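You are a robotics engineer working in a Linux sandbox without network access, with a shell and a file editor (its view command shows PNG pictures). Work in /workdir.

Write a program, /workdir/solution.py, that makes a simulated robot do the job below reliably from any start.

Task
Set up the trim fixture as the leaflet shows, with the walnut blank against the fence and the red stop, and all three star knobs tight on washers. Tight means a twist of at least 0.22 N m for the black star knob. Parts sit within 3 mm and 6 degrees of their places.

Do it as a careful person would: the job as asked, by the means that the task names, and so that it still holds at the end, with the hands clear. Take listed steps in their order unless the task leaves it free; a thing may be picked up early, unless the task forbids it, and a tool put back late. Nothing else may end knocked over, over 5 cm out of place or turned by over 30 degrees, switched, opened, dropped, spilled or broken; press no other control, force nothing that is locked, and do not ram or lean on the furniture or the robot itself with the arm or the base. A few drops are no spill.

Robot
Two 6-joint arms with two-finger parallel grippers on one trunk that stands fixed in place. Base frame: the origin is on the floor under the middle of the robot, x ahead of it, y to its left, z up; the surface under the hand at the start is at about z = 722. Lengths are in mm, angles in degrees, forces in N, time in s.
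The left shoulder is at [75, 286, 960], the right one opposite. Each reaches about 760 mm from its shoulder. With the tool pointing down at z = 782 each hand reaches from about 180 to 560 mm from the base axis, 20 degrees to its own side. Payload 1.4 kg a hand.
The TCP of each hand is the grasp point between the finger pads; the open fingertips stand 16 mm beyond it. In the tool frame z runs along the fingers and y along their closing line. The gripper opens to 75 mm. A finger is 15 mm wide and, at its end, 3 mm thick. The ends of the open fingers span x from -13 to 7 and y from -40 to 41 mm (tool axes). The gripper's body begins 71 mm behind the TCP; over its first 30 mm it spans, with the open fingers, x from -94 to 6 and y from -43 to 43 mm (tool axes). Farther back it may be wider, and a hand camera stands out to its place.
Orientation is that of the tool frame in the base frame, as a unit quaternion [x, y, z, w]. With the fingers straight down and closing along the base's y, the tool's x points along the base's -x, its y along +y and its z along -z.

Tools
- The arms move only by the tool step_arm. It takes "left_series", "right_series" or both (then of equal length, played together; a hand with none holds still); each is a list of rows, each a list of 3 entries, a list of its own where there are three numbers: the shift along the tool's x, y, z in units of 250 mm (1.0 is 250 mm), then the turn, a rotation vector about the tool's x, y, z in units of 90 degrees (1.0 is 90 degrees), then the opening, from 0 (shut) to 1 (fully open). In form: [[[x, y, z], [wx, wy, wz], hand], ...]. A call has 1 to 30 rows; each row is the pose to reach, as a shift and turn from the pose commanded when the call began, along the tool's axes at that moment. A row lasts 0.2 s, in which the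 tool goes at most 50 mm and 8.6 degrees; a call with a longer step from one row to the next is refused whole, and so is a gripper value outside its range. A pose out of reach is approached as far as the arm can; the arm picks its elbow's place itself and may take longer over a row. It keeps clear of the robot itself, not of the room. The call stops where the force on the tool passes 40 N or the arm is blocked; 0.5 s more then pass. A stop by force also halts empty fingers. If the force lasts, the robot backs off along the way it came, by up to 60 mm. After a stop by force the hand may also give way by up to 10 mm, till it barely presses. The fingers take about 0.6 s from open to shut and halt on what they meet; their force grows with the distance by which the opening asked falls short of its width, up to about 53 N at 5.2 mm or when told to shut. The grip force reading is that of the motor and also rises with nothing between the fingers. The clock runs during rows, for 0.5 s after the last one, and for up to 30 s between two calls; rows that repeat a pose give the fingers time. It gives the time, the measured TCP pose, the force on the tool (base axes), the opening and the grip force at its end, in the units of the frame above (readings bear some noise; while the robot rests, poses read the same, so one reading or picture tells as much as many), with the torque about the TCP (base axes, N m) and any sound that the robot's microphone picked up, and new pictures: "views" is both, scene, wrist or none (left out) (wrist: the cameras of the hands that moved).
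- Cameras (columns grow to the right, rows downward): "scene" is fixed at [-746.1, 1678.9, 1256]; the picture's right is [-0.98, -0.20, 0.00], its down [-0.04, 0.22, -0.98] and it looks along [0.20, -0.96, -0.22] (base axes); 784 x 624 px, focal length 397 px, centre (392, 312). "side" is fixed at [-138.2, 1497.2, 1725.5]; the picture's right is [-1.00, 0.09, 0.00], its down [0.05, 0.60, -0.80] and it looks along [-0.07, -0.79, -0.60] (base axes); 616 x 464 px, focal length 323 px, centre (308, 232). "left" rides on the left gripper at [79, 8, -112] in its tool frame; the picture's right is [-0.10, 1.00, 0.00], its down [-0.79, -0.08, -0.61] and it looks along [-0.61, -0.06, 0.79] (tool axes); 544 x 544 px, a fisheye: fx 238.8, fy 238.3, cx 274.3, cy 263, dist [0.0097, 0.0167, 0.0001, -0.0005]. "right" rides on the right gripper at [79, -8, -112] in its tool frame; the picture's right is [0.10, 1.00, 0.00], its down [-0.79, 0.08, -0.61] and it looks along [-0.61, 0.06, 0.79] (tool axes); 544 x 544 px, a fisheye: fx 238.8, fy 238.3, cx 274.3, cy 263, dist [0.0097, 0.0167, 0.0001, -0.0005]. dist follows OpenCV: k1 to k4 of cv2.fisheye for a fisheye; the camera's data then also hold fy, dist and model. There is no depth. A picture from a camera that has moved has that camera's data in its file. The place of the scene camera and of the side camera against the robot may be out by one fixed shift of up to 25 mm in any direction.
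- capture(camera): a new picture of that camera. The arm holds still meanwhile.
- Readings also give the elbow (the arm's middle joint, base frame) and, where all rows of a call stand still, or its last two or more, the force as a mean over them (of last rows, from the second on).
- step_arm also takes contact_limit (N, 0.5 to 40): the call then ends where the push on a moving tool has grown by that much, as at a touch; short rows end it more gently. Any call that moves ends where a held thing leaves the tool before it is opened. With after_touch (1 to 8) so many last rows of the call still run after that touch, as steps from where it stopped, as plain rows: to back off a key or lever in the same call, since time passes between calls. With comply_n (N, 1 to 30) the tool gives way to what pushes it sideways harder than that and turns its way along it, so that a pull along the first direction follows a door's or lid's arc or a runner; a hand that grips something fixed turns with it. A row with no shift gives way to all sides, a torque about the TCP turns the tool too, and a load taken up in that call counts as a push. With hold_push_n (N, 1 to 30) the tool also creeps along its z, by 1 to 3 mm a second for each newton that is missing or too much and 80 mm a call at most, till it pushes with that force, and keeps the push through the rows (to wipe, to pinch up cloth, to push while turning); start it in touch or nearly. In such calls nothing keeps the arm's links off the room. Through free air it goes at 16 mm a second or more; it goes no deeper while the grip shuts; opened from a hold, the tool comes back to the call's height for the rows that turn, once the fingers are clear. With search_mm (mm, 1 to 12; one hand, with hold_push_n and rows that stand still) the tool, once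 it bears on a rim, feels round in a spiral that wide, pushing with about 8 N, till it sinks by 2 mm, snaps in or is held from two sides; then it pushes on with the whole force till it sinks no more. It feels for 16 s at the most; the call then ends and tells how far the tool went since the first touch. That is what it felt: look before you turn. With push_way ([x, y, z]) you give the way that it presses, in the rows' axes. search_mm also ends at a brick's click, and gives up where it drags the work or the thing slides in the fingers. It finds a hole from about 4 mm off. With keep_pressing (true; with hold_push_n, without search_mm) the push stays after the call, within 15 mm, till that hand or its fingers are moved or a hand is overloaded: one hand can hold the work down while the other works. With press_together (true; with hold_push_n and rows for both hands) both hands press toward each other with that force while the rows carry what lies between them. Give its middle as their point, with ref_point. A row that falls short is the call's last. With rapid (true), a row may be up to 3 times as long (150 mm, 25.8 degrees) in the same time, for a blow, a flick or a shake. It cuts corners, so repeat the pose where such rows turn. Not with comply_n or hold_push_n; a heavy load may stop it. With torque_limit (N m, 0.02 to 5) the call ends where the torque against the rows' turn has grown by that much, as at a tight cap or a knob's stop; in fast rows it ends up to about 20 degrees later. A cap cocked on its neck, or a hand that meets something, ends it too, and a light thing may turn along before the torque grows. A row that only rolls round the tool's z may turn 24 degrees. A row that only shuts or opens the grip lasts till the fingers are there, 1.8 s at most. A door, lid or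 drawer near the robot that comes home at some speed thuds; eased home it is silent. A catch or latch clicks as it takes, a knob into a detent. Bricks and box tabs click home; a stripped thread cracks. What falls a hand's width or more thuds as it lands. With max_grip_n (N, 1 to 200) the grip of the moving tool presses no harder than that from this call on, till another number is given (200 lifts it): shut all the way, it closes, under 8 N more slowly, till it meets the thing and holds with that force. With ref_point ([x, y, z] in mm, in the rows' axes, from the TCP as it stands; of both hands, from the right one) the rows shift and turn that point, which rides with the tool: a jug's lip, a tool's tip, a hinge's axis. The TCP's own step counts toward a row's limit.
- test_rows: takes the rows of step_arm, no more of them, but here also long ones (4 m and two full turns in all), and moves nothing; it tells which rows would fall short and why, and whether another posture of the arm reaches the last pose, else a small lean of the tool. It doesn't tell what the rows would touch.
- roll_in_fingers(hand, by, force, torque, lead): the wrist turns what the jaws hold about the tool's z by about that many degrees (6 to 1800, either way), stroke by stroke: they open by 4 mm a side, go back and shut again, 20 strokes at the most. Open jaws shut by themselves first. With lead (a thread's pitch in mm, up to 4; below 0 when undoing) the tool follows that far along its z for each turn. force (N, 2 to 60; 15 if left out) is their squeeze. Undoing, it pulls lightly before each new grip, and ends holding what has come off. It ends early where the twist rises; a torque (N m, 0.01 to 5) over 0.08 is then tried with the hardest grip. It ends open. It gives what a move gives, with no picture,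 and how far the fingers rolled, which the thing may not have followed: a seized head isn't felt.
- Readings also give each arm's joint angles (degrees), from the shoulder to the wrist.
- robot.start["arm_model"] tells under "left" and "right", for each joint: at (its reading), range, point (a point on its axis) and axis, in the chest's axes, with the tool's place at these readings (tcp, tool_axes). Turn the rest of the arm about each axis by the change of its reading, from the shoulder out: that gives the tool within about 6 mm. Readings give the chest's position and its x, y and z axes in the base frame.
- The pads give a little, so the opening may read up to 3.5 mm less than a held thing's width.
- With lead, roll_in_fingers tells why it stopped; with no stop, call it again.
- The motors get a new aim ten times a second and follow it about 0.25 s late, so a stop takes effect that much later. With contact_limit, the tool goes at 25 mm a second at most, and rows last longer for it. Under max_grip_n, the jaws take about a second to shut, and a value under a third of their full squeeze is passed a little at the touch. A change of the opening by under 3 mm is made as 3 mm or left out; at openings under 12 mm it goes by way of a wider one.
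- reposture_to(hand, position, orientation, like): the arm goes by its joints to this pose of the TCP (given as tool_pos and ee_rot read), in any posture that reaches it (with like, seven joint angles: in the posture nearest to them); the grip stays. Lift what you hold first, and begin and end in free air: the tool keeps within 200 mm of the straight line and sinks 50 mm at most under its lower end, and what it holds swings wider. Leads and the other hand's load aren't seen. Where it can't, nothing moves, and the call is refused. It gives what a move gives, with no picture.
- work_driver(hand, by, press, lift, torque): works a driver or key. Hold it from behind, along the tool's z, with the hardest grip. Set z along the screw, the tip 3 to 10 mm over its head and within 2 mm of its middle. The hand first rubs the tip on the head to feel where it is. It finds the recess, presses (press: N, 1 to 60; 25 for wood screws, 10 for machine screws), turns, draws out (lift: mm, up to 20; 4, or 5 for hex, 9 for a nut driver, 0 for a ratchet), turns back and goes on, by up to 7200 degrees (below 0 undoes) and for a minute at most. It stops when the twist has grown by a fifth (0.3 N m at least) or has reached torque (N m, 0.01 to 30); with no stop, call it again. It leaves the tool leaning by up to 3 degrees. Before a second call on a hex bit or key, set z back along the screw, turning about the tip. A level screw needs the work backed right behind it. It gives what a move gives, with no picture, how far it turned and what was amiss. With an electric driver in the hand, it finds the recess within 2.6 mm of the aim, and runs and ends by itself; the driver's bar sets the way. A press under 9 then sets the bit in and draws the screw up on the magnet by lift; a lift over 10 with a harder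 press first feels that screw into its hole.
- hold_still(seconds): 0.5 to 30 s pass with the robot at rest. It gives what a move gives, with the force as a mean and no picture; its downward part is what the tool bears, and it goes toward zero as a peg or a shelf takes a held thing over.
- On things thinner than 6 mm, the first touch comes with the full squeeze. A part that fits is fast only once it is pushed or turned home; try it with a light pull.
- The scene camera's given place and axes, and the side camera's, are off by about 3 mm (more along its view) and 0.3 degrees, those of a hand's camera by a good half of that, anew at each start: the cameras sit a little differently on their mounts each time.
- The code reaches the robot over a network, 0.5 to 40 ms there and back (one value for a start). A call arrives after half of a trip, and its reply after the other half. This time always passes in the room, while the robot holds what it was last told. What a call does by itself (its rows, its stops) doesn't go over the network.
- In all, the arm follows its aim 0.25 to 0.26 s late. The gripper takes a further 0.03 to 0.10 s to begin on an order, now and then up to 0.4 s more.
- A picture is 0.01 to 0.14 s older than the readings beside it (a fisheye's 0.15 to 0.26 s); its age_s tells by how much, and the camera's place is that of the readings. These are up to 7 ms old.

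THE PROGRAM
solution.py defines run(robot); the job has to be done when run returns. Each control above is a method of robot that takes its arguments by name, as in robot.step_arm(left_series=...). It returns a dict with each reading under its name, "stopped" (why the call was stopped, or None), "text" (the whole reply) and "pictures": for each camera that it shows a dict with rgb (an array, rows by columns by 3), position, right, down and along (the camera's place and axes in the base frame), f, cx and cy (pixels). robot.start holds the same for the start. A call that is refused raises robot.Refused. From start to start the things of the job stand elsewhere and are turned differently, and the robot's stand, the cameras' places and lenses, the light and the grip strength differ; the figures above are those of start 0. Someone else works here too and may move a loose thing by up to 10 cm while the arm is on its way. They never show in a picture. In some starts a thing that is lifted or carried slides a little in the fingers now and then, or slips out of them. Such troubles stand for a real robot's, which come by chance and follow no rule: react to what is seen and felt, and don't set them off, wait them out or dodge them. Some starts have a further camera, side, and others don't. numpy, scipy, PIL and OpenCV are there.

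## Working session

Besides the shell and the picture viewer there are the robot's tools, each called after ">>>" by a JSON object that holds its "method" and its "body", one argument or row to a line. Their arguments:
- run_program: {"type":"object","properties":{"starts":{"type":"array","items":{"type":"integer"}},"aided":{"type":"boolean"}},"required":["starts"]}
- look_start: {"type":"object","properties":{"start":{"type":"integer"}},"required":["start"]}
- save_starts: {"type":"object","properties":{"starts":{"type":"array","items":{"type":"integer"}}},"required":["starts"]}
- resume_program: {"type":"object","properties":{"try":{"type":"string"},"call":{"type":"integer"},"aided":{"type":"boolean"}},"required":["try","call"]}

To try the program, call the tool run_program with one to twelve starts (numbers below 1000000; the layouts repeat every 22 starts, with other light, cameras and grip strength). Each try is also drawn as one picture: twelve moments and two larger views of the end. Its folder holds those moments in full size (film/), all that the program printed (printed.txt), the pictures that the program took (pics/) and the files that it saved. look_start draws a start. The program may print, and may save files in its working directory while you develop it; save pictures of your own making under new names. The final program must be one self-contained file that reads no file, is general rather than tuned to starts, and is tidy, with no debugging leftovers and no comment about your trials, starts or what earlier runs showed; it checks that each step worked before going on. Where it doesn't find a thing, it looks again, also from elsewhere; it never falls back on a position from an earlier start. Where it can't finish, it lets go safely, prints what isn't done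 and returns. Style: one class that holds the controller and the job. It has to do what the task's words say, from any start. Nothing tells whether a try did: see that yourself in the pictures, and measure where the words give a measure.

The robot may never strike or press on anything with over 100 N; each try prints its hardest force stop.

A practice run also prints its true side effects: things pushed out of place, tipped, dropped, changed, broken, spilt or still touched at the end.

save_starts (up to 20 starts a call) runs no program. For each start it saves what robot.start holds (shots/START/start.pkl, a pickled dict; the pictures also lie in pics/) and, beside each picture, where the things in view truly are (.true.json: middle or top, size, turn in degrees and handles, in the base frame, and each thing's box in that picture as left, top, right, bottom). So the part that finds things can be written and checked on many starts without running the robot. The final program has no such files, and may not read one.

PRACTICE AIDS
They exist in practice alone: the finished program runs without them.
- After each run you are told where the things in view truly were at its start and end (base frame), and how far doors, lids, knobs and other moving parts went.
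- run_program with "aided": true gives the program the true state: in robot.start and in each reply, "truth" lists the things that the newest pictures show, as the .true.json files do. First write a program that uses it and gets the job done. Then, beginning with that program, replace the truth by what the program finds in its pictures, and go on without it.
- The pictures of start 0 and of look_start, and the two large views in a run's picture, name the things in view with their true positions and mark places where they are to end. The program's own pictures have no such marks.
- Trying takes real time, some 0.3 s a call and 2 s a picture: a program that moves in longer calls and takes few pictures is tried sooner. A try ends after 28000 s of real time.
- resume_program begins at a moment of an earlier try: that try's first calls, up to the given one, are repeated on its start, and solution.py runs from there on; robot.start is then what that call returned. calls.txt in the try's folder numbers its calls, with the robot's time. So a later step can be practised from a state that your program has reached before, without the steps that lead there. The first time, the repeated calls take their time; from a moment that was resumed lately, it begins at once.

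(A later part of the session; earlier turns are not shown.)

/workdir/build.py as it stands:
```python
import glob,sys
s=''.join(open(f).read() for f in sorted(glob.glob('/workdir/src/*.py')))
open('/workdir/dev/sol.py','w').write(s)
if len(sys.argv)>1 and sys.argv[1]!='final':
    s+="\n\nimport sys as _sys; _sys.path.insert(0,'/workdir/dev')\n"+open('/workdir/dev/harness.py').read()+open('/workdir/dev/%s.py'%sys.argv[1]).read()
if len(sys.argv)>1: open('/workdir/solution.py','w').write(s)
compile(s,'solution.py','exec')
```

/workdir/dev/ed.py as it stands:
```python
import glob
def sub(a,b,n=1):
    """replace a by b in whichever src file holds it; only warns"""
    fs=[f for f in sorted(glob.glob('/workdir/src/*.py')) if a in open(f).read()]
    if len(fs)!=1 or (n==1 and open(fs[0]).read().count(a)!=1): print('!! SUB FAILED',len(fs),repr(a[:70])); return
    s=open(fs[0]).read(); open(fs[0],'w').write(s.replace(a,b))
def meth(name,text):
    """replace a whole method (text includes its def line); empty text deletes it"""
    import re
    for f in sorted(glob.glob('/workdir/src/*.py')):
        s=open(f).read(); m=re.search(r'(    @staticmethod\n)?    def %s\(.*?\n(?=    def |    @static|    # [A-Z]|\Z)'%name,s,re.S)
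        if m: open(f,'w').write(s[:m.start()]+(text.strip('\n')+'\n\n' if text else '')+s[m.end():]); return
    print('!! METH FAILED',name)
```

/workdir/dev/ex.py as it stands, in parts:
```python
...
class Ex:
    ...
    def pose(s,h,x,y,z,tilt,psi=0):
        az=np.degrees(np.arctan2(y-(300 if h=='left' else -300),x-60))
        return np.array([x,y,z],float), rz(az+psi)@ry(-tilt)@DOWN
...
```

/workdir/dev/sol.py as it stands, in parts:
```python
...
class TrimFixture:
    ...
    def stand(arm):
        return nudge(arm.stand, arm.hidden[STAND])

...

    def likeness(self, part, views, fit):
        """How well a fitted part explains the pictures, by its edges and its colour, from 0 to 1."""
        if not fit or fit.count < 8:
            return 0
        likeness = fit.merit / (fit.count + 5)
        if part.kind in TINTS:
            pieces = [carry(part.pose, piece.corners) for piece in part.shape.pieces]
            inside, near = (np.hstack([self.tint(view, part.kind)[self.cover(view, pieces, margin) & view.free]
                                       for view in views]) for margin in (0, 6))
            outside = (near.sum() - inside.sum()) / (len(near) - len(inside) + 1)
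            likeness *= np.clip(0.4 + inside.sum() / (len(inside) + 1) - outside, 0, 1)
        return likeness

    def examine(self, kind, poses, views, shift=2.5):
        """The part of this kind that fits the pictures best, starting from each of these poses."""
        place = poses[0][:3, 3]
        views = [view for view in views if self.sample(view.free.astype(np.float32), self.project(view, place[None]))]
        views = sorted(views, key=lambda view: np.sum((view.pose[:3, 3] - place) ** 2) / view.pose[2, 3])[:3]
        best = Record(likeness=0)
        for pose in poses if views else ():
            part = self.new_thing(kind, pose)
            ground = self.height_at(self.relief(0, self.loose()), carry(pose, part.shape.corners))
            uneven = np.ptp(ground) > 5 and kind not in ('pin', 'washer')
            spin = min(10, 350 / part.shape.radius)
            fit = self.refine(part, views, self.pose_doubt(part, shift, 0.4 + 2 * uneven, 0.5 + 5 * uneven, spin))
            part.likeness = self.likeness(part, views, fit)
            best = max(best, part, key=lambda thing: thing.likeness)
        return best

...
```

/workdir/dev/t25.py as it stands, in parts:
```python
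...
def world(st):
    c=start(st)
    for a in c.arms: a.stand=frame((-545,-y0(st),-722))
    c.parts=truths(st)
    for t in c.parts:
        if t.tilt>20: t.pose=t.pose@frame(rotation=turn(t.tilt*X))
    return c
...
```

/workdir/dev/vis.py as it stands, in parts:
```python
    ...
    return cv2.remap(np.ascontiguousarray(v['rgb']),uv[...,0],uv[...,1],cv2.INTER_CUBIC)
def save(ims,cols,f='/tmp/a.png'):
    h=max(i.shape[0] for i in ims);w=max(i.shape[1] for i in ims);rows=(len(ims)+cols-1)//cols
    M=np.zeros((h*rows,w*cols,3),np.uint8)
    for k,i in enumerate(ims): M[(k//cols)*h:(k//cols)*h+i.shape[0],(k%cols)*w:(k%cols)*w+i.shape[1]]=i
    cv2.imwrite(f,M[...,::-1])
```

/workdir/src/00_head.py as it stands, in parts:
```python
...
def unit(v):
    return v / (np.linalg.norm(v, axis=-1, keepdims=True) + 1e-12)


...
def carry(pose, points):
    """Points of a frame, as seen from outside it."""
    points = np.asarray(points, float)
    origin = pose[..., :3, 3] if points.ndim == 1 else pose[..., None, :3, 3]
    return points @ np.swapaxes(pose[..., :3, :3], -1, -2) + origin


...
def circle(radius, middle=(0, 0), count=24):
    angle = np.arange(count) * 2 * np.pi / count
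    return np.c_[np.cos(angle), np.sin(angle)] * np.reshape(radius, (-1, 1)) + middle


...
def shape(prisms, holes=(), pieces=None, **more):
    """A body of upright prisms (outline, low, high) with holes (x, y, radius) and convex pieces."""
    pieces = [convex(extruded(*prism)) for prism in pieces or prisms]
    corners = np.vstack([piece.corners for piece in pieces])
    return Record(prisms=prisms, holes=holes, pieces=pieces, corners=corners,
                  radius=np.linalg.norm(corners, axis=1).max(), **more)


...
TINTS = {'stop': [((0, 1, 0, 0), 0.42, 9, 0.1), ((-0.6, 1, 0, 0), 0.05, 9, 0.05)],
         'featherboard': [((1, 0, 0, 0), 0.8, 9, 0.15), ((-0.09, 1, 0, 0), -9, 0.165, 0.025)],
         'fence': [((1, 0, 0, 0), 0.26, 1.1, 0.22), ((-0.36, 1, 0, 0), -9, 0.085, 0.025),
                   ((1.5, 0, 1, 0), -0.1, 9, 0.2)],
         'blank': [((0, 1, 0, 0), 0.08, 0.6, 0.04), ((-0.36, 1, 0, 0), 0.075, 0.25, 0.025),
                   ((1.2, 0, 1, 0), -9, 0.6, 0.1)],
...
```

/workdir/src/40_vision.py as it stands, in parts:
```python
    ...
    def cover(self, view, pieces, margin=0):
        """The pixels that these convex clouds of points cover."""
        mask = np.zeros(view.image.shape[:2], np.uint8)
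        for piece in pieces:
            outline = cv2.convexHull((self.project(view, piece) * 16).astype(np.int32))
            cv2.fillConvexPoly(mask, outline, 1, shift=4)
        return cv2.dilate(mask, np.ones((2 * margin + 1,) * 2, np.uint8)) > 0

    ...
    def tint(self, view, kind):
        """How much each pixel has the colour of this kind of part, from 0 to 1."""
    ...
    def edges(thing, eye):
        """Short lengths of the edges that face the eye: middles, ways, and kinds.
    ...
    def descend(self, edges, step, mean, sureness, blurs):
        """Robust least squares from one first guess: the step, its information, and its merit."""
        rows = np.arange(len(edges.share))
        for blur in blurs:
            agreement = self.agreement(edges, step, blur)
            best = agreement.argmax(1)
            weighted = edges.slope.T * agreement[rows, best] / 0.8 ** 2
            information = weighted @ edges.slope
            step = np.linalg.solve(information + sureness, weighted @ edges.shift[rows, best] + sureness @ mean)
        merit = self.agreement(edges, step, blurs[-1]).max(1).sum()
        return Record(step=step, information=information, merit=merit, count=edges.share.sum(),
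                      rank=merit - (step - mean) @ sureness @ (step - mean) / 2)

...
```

View /workdir/start0/pics/000_scene.png

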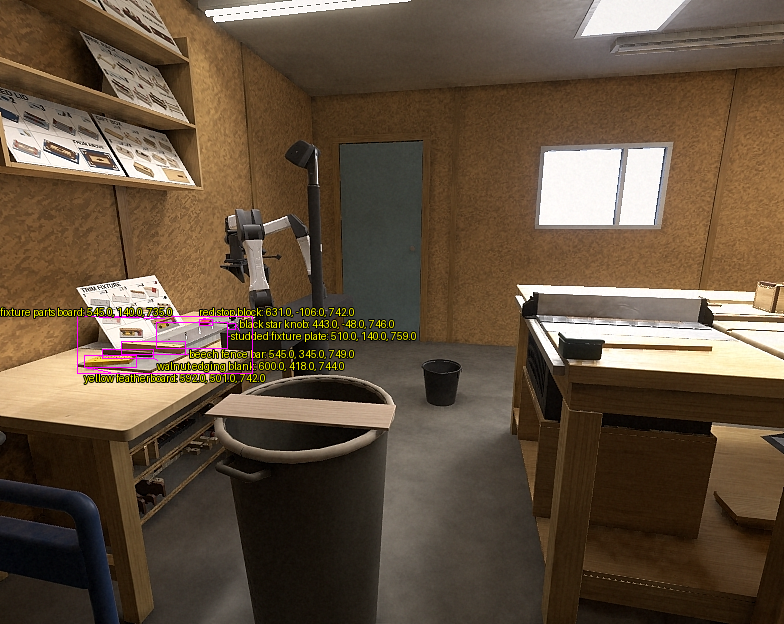

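```bash
cd /workdir; cat dev/off.py dev/t26.py dev/sv.py dev/lv.py dev/tv.py dev/om.py | head -150
```

```text
from sol import *
import pickle,json,glob,time
from vis import save
np.set_printoptions(suppress=True,linewidth=200,precision=1)
NAMES={'brass dowel pin':'pin','beech fence bar':'fence','red stop block':'stop','walnut edging blank':'blank','yellow featherboard':'featherboard','thick steel washer':'washer','black star knob':'knob'}
def y0(st): return {5:40,13:40,7:90,15:90,9:190,19:190,6:240,17:240}.get(st%22,140)
def truths(st):
    th={}
    for f in glob.glob(f'/workdir/shots/{st%22}/pics/*.true.json'):
        for t in json.load(open(f))['things']:
            if t['name'] in NAMES: th[(t['name'],tuple(t['centre']))]=t
    return [Record(kind=NAMES[t['name']],shape=SHAPES[NAMES[t['name']]],tilt=t['tilt'],placed=False,pose=frame(np.array(t['centre'])-(545,y0(st),722),turn(t['yaw']*Z))) for t in th.values()]
def overlay(c,view,things,s=2,mask=True):
    im=cv2.resize(view.image.clip(0,255).astype(np.uint8),None,fx=s,fy=s,interpolation=cv2.INTER_CUBIC)
    eye=view.pose[:3,3]
    for t in things:
        P,W,k=c.edges(t,eye); ok=np.ones(len(P),bool)
        for o in things: ok&=~c.hidden_by(o,eye,P,-0.3)
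        for p in (c.project(view,P[ok])+.5)*s-.5:
            if np.abs(p).max()<1e4: cv2.circle(im,tuple(np.round(p*16).astype(int)),8,(255,0,255),-1,cv2.LINE_AA,4)
    if mask:
        cs,_=cv2.findContours(cv2.resize(view.free.astype(np.uint8),None,fx=s,fy=s),cv2.RETR_LIST,cv2.CHAIN_APPROX_NONE); cv2.drawContours(im,cs,-1,(0,255,0),1)
    return im
def start(st): return TrimFixture(Record(start=pickle.load(open(f'/workdir/shots/{st}/start.pkl','rb'))))
def crop(c,v,at,size,px=250,things=(),allthings=()):
    eye=v.pose[:3,3]; at=np.array(at,float); z=at-eye; D=np.linalg.norm(z); z/=D; x=unit(np.cross(z,Z)); y=np.cross(z,x)
    a=(np.arange(px)-px/2+.5)/px*size
    uv=c.project(v,at+a[None,:,None]*x+a[:,None,None]*y).astype(np.float32)
    im=cv2.remap(v.image.astype(np.float32),uv,None,cv2.INTER_LANCZOS4).clip(0,255).astype(np.uint8)
    for t in things:
        P,W,k=c.edges(t,eye); ok=np.ones(len(P),bool)
        for o in list(things)+list(allthings): ok&=~c.hidden_by(o,eye,P,-0.3)
        d=P[ok]-eye; d=d/(d@z)[:,None]*D
        for p in np.c_[d@x,d@y]/size*px+px/2-.5:
            if np.abs(p).max()<1e4: cv2.circle(im,tuple(np.round(p*16).astype(int)),12,(255,0,255) if t.kind!='stop' else (0,255,255),-1,cv2.LINE_AA,4)
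    cv2.putText(im,'%d el%d'%(D,np.degrees(np.arcsin(-z[2]))),(3,12),0,0.42,(0,0,255))
    return im
def allviews():
    V=pickle.load(open('/workdir/dev/views.pkl','rb'))
    for st,v in V: v.image=v.image.astype(np.float32)
    return V
from lv import *
def truth_parts(st):
    T=truths(st)
    for t in T:
        if t.kind=='washer': t.pose[2,3]=21.5
    return T
if __name__=='__main__':
  kinds=sys.argv[1].split(',')
  for run in sys.argv[2:]:
    st=int(run.split('start')[1]); V=getviews('/workdir/runs/'+run); c=start(st%22); views=[V[i] for i in range(10)]; T=truth_parts(st)
    for kind in kinds:
        order=list(COUNTS); c.parts=[t for t in T if order.index(t.kind)<order.index(kind)]
        t0=time.time(); S=c.sightings(kind,views,np.zeros(3),700); t1=time.time(); o=[]
        for m,p in S:
            d=min(np.linalg.norm((t.pose-p)[:2,3]) for t in T if t.kind==kind)
            b=c.examine(kind,c.guesses(kind,p),views)
            if b.likeness:
                t=min((t for t in T if t.kind==kind),key=lambda t:np.linalg.norm((t.pose-b.pose)[:3,3])); e=np.linalg.norm((t.pose-b.pose)[:3,3])
                tilt=np.degrees(np.arccos(b.pose[2,2].clip(-1,1))); dy=(np.degrees(np.arctan2(b.pose[1,0],b.pose[0,0])-np.arctan2(t.pose[1,0],t.pose[0,0]))+180)%360-180
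                o.append(('m%.2f d%d L%.2f e%.1f t%d/%d y%d'%(m,d,b.likeness,e,tilt,t.tilt,dy)) if d<15 else '(m%.2f L%.2f @%d,%d)'%(m,b.likeness,*b.pose[:2,3]))
            else: o.append('(m%.2f d%d L0)'%(m,d))
        print(st,kind[:5],'%.1f+%.1fs'%(t1-t0,time.time()-t1),' | '.join(o),flush=True)
from lv import *
V=getviews('/workdir/runs/'+sys.argv[1]); ns=[int(a) for a in sys.argv[2:]]
ims=[]
for n in ns:
    im=V[n].raw.copy(); cs,_=cv2.findContours(V[n].free.astype(np.uint8),cv2.RETR_LIST,cv2.CHAIN_APPROX_NONE); cv2.drawContours(im,cs,-1,(0,255,0),1)
    im=cv2.resize(im,(380,380),interpolation=cv2.INTER_AREA); cv2.putText(im,'#%d'%n,(3,16),0,0.5,(255,0,0)); ims.append(im)
save(ims,4)
from off import *
from mv import load
import sys
def getviews(run):
    out={}
    for d in load(run+'/views.pkl'):
        im=cv2.imdecode(d['png'],1)
        v=Record(**d); v.raw=im; v.image=cv2.GaussianBlur(im.astype(np.float32),(0,0),0.6); v.free=np.unpackbits(d['free'])[:im.shape[0]*im.shape[1]].reshape(im.shape[:2])>0; v.tints={}
        out[v.n]=v
    return out
def things_of(v): return [Record(kind=k,shape=SHAPES[k],pose=p,placed=pl,held=h) for k,p,pl,h in v.parts]
def grid(ims,cols):
    while len(ims)%cols: ims.append(ims[0]*0)
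    return np.vstack([np.hstack(ims[i:i+cols]) for i in range(0,len(ims),cols)])
if __name__=='__main__':
    # lv.py run views... [size=..] [at=x,y,z] [ov=0/1]
    o=dict(a.split('=') for a in sys.argv[2:] if '=' in a); ns=[int(a) for a in sys.argv[2:] if '=' not in a]
    V=getviews('/workdir/runs/'+sys.argv[1]); c=start(0); ims=[]
    for n in ns:
        v=V[n if n>=0 else max(V)+1+n]; T=things_of(v); held=[t for t in T if t.held]
        if 'size' in o:
            at=eval(o['at']) if 'at' in o else (held[0].pose[:3,3] if held else v.tool[:3,3])
            for ov in ([0,1] if o.get('ov','2')=='2' else [int(o['ov'])]):
                im=crop(c,v,at,float(o['size']),int(o.get('px',300)),(T+c.fixed)*ov)
                cv2.putText(im,'#%d'%v.n,(3,26),0,0.42,(255,0,0)); ims.append(im)
        else:
            im=overlay(c,v,(T+c.fixed)*int(o.get('ov',1)),int(o.get('s',1))); cv2.putText(im,'#%d'%v.n,(3,16),0,0.5,(255,0,0)); ims.append(im)
    save(ims,min(len(ims),int(o.get('cols',4 if 'size' in o else 2))))
from lv import *
c=start(0); ims=[]
col={'stop':(255,0,0),'featherboard':(255,255,0),'fence':(0,200,0),'blank':(255,0,255),'knob':(0,90,255),'pin':(0,255,255)}
for a in sys.argv[1:]:
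    run,ns=a.split(':'); V=getviews('/workdir/runs/'+run)
    for n in ns.split(','):
        v=V[int(n)]; im=np.zeros((544,544,3))
        for k in ('knob','pin','fence','blank','stop','featherboard'):
            t=c.tint(v,k)[...,None]*v.free[...,None]; im=im*(1-t)+t*col[k]
        for i in (v.raw,im.astype(np.uint8)): ims.append(cv2.resize(i[:400],(380,280),interpolation=cv2.INTER_AREA))
save(ims,4)
from lv import *
c=start(0); ims=[]
for run in sys.argv[1:]:
    V=getviews('/workdir/runs/'+run)
    g=np.stack(np.meshgrid(np.arange(400,-500,-3.),np.arange(750,-750,-3.),[0],indexing='ij'),-1)[:,:,0]
    A=W=0
    for v in V.values():
        p=c.project(v,g); d=g-v.pose[:3,3]; D=np.linalg.norm(d,axis=-1)
        w=(c.sample(v.free.astype(np.float32),p)>.99)*(v.pose[2,3]/D**2)**4*1e8
        A=A+c.sample(v.image,p)*w[...,None]; W=W+w
    im=(A/(W[...,None]+1e-12)).clip(0,255).astype(np.uint8)
    for x in range(-400,400,100): cv2.putText(im,str(x),(0,(400-x)//3+3),0,.3,(0,255,0)); im[(400-x)//3,::4]=(0,255,0)
    for y in range(-700,701,100): cv2.putText(im,str(y),((750-y)//3-8,295),0,.3,(0,255,0)); im[::4,(750-y)//3]=(0,255,0)
    ims.append(im)
save(ims,2)
```

```bash
cd /workdir/dev; cat > t29.py <<'E'
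from t25 import *
col={'stop':(255,0,0),'featherboard':(230,200,0),'fence':(200,160,100),'blank':(110,60,30),'knob':(0,0,0),'pin':(0,160,160),'washer':(90,90,255)}
def plot(c,s=0.3,title=''):
    im=np.full((int(620*s),int(1000*s),3),255,np.uint8)
    uv=lambda P:np.c_[(500-P[:,1])*s,(220-P[:,0])*s]
    for t in c.fixed+c.parts:
        for p in t.shape.pieces:
            h=cv2.convexHull(np.round(uv(carry(t.pose,p.corners))).astype(np.int32))
            cv2.fillConvexPoly(im,h,col.get(t.kind,(215,215,215) if t.kind=='board' else (150,150,150)))
    for a in c.arms:
        b=uv(carry(c.stand(a),a.points[0])[None])[0]
        for r in (485,615): cv2.circle(im,tuple(b.astype(int)),int(r*s),(0,200,0),1)
    cv2.putText(im,title,(3,12),0,.45,(255,0,0)); im[-1]=im[:,-1]=0
    return im
if __name__=='__main__':
    ims=[plot(world(st),.28,str(st)) for st in range(22)]
    while len(ims)%4: ims.append(ims[0]*0)
    cv2.imwrite('/tmp/a.png',np.vstack([np.hstack(ims[i:i+4]) for i in range(0,len(ims),4)])[...,::-1])
E
export OMP_NUM_THREADS=1 OPENBLAS_NUM_THREADS=1; cd .. ; python3 build.py; cd dev; python3 t29.py
```

```text
(no output)
```

View /tmp/a.png

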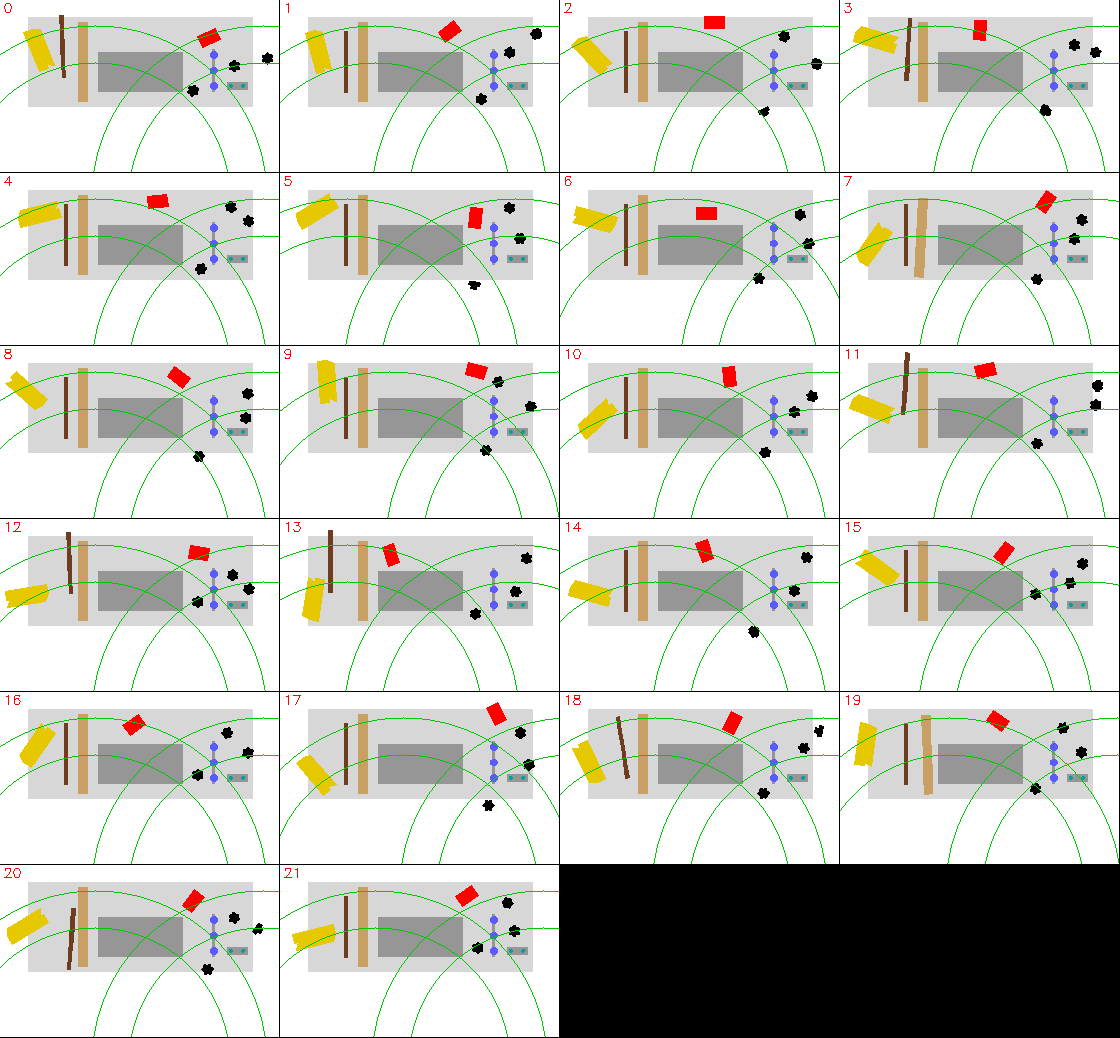

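```bash
cd /workdir; export OMP_NUM_THREADS=1 OPENBLAS_NUM_THREADS=1; PYTHONPATH=dev python3 - <<'E'
from ed import *
sub("""        return Record(step=step, information=information, merit=merit, count=edges.share.sum(),
""","""        return Record(step=step, information=information, merit=merit, count=edges.share.sum(), edges=edges,
""")
meth('likeness','''
    def likeness(self, part, views, fit):
        """How well a fitted part explains the pictures, from 0 to 1: by all its edges, by those that
        fix it in its least certain direction, and by its colour."""
        if not fit or fit.count < 8:
            return 0
        ways = unit(fit.edges.slope[:, :3]) @ part.pose[:3, :2]
        agreement = self.agreement(fit.edges, fit.step, 0.8).max(1)
        weakest = (agreement @ ways ** 2 / (fit.edges.share @ ways ** 2 + 2)).min()
        likeness = (fit.merit / (fit.count + 5) + weakest) / 2
        if part.kind in TINTS:
            pieces = [carry(part.pose, piece.corners) for piece in part.shape.pieces]
            inside, near = (np.hstack([self.tint(view, part.kind)[self.cover(view, pieces, margin) & view.free]
                                       for view in views]) for margin in (0, 6))
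            outside = (near.sum() - inside.sum()) / (len(near) - len(inside) + 1)
            likeness *= np.clip(0.4 + inside.sum() / (len(inside) + 1) - outside, 0, 1)
        return likeness
''')
sub("def examine(self, kind, poses, views, shift=2.5):","def examine(self, kind, poses, views, shift=4):")
E
python3 build.py; cd dev; (python3 t27.py 020_start110 020_start111 020_start112 020_start113 020_start114 020_start115 > /tmp/o1 &  python3 t27.py 020_start117 020_start118 020_start121 020_start122 020_start128 020_start130 > /tmp/o2; wait); cat /tmp/o1 /tmp/o2
```

```text
110 13s fe0.49 st0.55 fe0.47 bl0.50 kn0.52 kn0.47 kn0.36 pi0.41 pi0.36 wa0.62 wa0.47 wa0.37
     close 5s kn0.42 kn0.53 wa0.54 st0.49 kn0.50 bl0.60 fe0.52
111 12s fe0.55 st0.59 fe0.56 bl0.58 kn0.49 kn0.45 kn0.41 pi0.36 pi0.28 wa0.65 wa0.45 wa0.39
     close 5s kn0.29 kn0.51 wa0.52 kn0.54 st0.54 bl0.53 fe0.46
112 13s fe0.48 st0.52 fe0.51 bl0.53 kn0.46 kn0.41 kn0.38 pi0.40 pi0.27 wa0.63 wa0.48 wa0.36
     close 5s kn0.42 kn0.42 wa0.57 kn0.34 st0.46 bl0.52 fe0.48
113 14s fe0.44 st0.49 fe0.47 bl0.43 kn0.51 kn0.48 kn0.42 pi0.42 pi0.32 wa0.58 wa0.45 wa0.40
     close 6s kn0.53 kn0.53 wa0.53 kn0.47 st0.47 bl0.45 fe0.42
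114 13s fe0.50 st0.46 fe0.53 bl0.56 kn0.43 kn0.41 kn0.40 pi0.33 pi0.24 wa0.66 wa0.46 MISS washer
     close 5s kn0.34 kn0.36 wa0.63 kn0.50 st0.49 bl0.47 fe0.52
115 13s fe0.60 st0.57 fe0.57 bl0.61 kn0.49 kn0.47 kn0.36 pi0.45 pi0.35 wa0.60 wa0.46 wa0.36
     close 5s kn0.57 kn0.45 wa0.54 st0.61 kn0.34 bl0.54 fe0.52
117 14s fe0.50 st0.65 fe0.50 bl0.53 kn0.51 kn0.49 kn0.39!e1,t4/0,y0 pi0.47 pi0.37 wa0.57 wa0.48 wa0.38
     close 6s kn0.51 kn0.57 wa0.54 st0.56 kn0.55 bl0.53 fe0.51
118 13s fe0.62 st0.52 fe0.50 bl0.59 kn0.50 kn0.45 kn0.45 pi0.34 pi0.28 wa0.62 wa0.42 MISS washer
     close 5s kn0.37 kn0.46 wa0.59 kn0.44 st0.47 bl0.53 fe0.51
121 13s fe0.65 st0.49 fe0.56 bl0.53 kn0.49 kn0.40 kn0.40 pi0.33 pi0.32 wa0.60 wa0.44 MISS washer
     close 6s kn0.31 kn0.44 wa0.59 kn0.52 st0.59 bl0.53 fe0.61
122 13s fe0.57 st0.51 fe0.53 bl0.55 kn0.48 kn0.47 kn0.46 pi0.34 pi0.33 wa0.60 wa0.44 wa0.36
     close 6s kn0.51 kn0.54 wa0.60 st0.51 kn0.56 bl0.52 fe0.58
128 13s fe0.59 st0.57 fe0.58 bl0.59 kn0.48 kn0.41 kn0.39 pi0.41 pi0.28 wa0.63 wa0.47 wa0.38
     close 5s kn0.32 kn0.51 wa0.57 kn0.50 st0.53 bl0.52 fe0.48
130 13s fe0.63 st0.58 fe0.56 bl0.62 kn0.46 kn0.40 kn0.38 pi0.47 pi0.36 wa0.62 wa0.41 wa0.37
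     close 5s kn0.36 kn0.46 wa0.58 kn0.48 st0.48 bl0.51 fe0.57
```

```bash
cd /workdir; grep " turn " runs/019_start6/log.txt | sed 's/  */ /g; s/\[ /[/g' | cut -c1-150 | awk 'NR<5 || NR>50'; grep " step " runs/019_start6/log.txt | sed 's/  */ /g; s/\[ /[/g' | cut -c1-170 | awk 'NR%4==0'; tail -5 runs/019_start6/printed.txt | cut -c1-300; ls runs/019_start6
```

```text
320 turn 0 0 40.0 [0.2 0.2 -0.2 0.1 0.2 -0.3] w 34.5 17.8 F [-0.8 -1.5 0.1] T [0.09, -0.03, 0.04] ('TRUE', [-59.0, 80.0, 67.0], -40.0, 0, {}) []
321 turn 0 -40 40.0 [0.1 0.2 -0.1 0.2 0.2 -0.2] w 34.5 17.5 F [1.4 -0.6 0.7] T [0.01, -0.06, 0.05] ('TRUE', [-59.0, 80.0, 67.0], -80.0, 0, {}) []
322 turn 0 -80 40.0 [0.1 0.4 -0.5 0.5 0.1 0. ] w 34.5 17.9 F [1.9 -0.9 1.8] T [-0.02, 0.07, 0.01] ('TRUE', [-59.0, 80.0, 67.0], -120.0, 0, {}) []
330 turn 1 0 39.0 [0. 0.2 -0.5 0.3 -0.1 -0.5] w 34.5 14.9 F [-2.3 -0.1 -1. ] T [-0.02, 0.09, 0.04] ('TRUE', [-59.0, 80.0, 67.0], -159.0, 0, {}) []
458 turn 16 -80 40.0 [-0.1 0.3 -0.7 0.9 0. -0.3] w 34.8 10.5 F [-0.1 -0.1 -0.3] T [0.04, -0.13, -0.01] ('TRUE', [-59.0, 80.0, 60.0], 121.0, 0, {}) []
464 turn 17 0 39.0 [-0. 0.2 -0.5 0.4 -0.1 -0.5] w 34.8 10.3 F [-2.7 -3. 0.3] T [0.1, -0.06, 0.03] ('TRUE', [-59.0, 80.0, 60.0], 81.0, 0, {}) []
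465 turn 17 -40 40.0 [-0.1 0. -0.1 0.3 -0. -0.5] w 34.8 10.2 F [0.5 -0.2 1.4] T [0.07, 0.01, 0.03] ('TRUE', [-59.0, 80.0, 60.0], 41.0, 0, {}) []
466 turn 17 -80 39.0 [-0.1 0.1 -0.3 0.6 -0.1 -1. ] w 34.8 10.4 F [1.5 -1. 1.2] T [-0.04, -0.02, 0.09] ('TRUE', [-59.0, 80.0, 60.0], 2.0, 0, {}) []
472 turn 18 0 30.0 [0.3 0. -0.3 0.4 0. -4.1] w 36.3 17.7 F [1.6 -0.8 -0.1] T [0.24, 0.1, 0.58] ('TRUE', [-59.0, 80.0, 60.0], -28.0, 0, {}) []
473 turn 18 -40 13.0 [-0.2 0.4 -0.4 2.3 0.5 -0.6] w 35.7 13.5 F [3.3 -0.6 -0.1] T [0.01, 0.06, 0.1] ('TRUE', [-59.0, 80.0, 60.0], -41.0, 0, {}) []
484 step 4.0 [-0. -0. 0.1 -0.1 -0.1 -0.4] [0. 0. -0.1 0.1 0.1 -3.6] w 33.9 50.8 F [1.1 -1.5 0. ] T [0.05, 0.15, 0.48] ('TRUE', [-59.0, 80.0, 60.0], -41.0, 0, {}) []
488 step 8.0 [0.1 -0.1 0.1 -0.2 -0.2 -1.6] [-0.1 0.1 -0.1 0.2 0.2 -6.4] w 33.9 50.1 F [4.9 -2.5 2.1] T [0.34, 0.16, 0.83] ('TRUE', [-59.0, 80.0, 60.0], -42.0, 0, {}) []
492 step 12.0 [0.1 -0.1 0.2 -0.4 -0.5 -3.7] [-0.1 0.1 -0.2 0.4 0.5 -8.3] w 34.2 50.9 F [4.9 -3.4 1.3] T [0.51, 0.32, 1.09] ('TRUE', [-59.0, 80.0, 60.0], -44.0, 0, {}) []
496 step 16.0 [0.1 -0.2 0.2 -0.5 -0.8 -7. ] [-0.1 0.2 -0.2 0.5 0.8 -9. ] w 34.2 51.5 F [4.4 -3.4 1.8] T [0.38, 0.38, 1.25] ('TRUE', [-59.0, 80.0, 60.0], -47.0, 0, {}) []
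500 step 20.0 [0.2 -0.2 0.3 -0.6 -1.2 -10.4] [-0.2 0.2 -0.3 0.6 1.2 -9.6] w 34.2 51.4 F [4.1 -5. 0.5] T [0.61, 0.35, 1.37] ('TRUE', [-59.0, 80.0, 60.0], -50.0, 0, {}) []
504 step 24.0 [0.4 -0.2 0.3 -0.6 -1.5 -13.7] [-0.4 0.2 -0.3 0.6 1.5 -10.3] w 34.5 50.6 F [1.5 -5.9 -1.2] T [0.47, 0.36, 1.46] ('TRUE', [-59.0, 80.0, 60.0], -53.0, 0, {}) 
calls.txt
film
film.png
log.txt
moves.pkl
pics
printed.txt
solution.py
views.pkl
```

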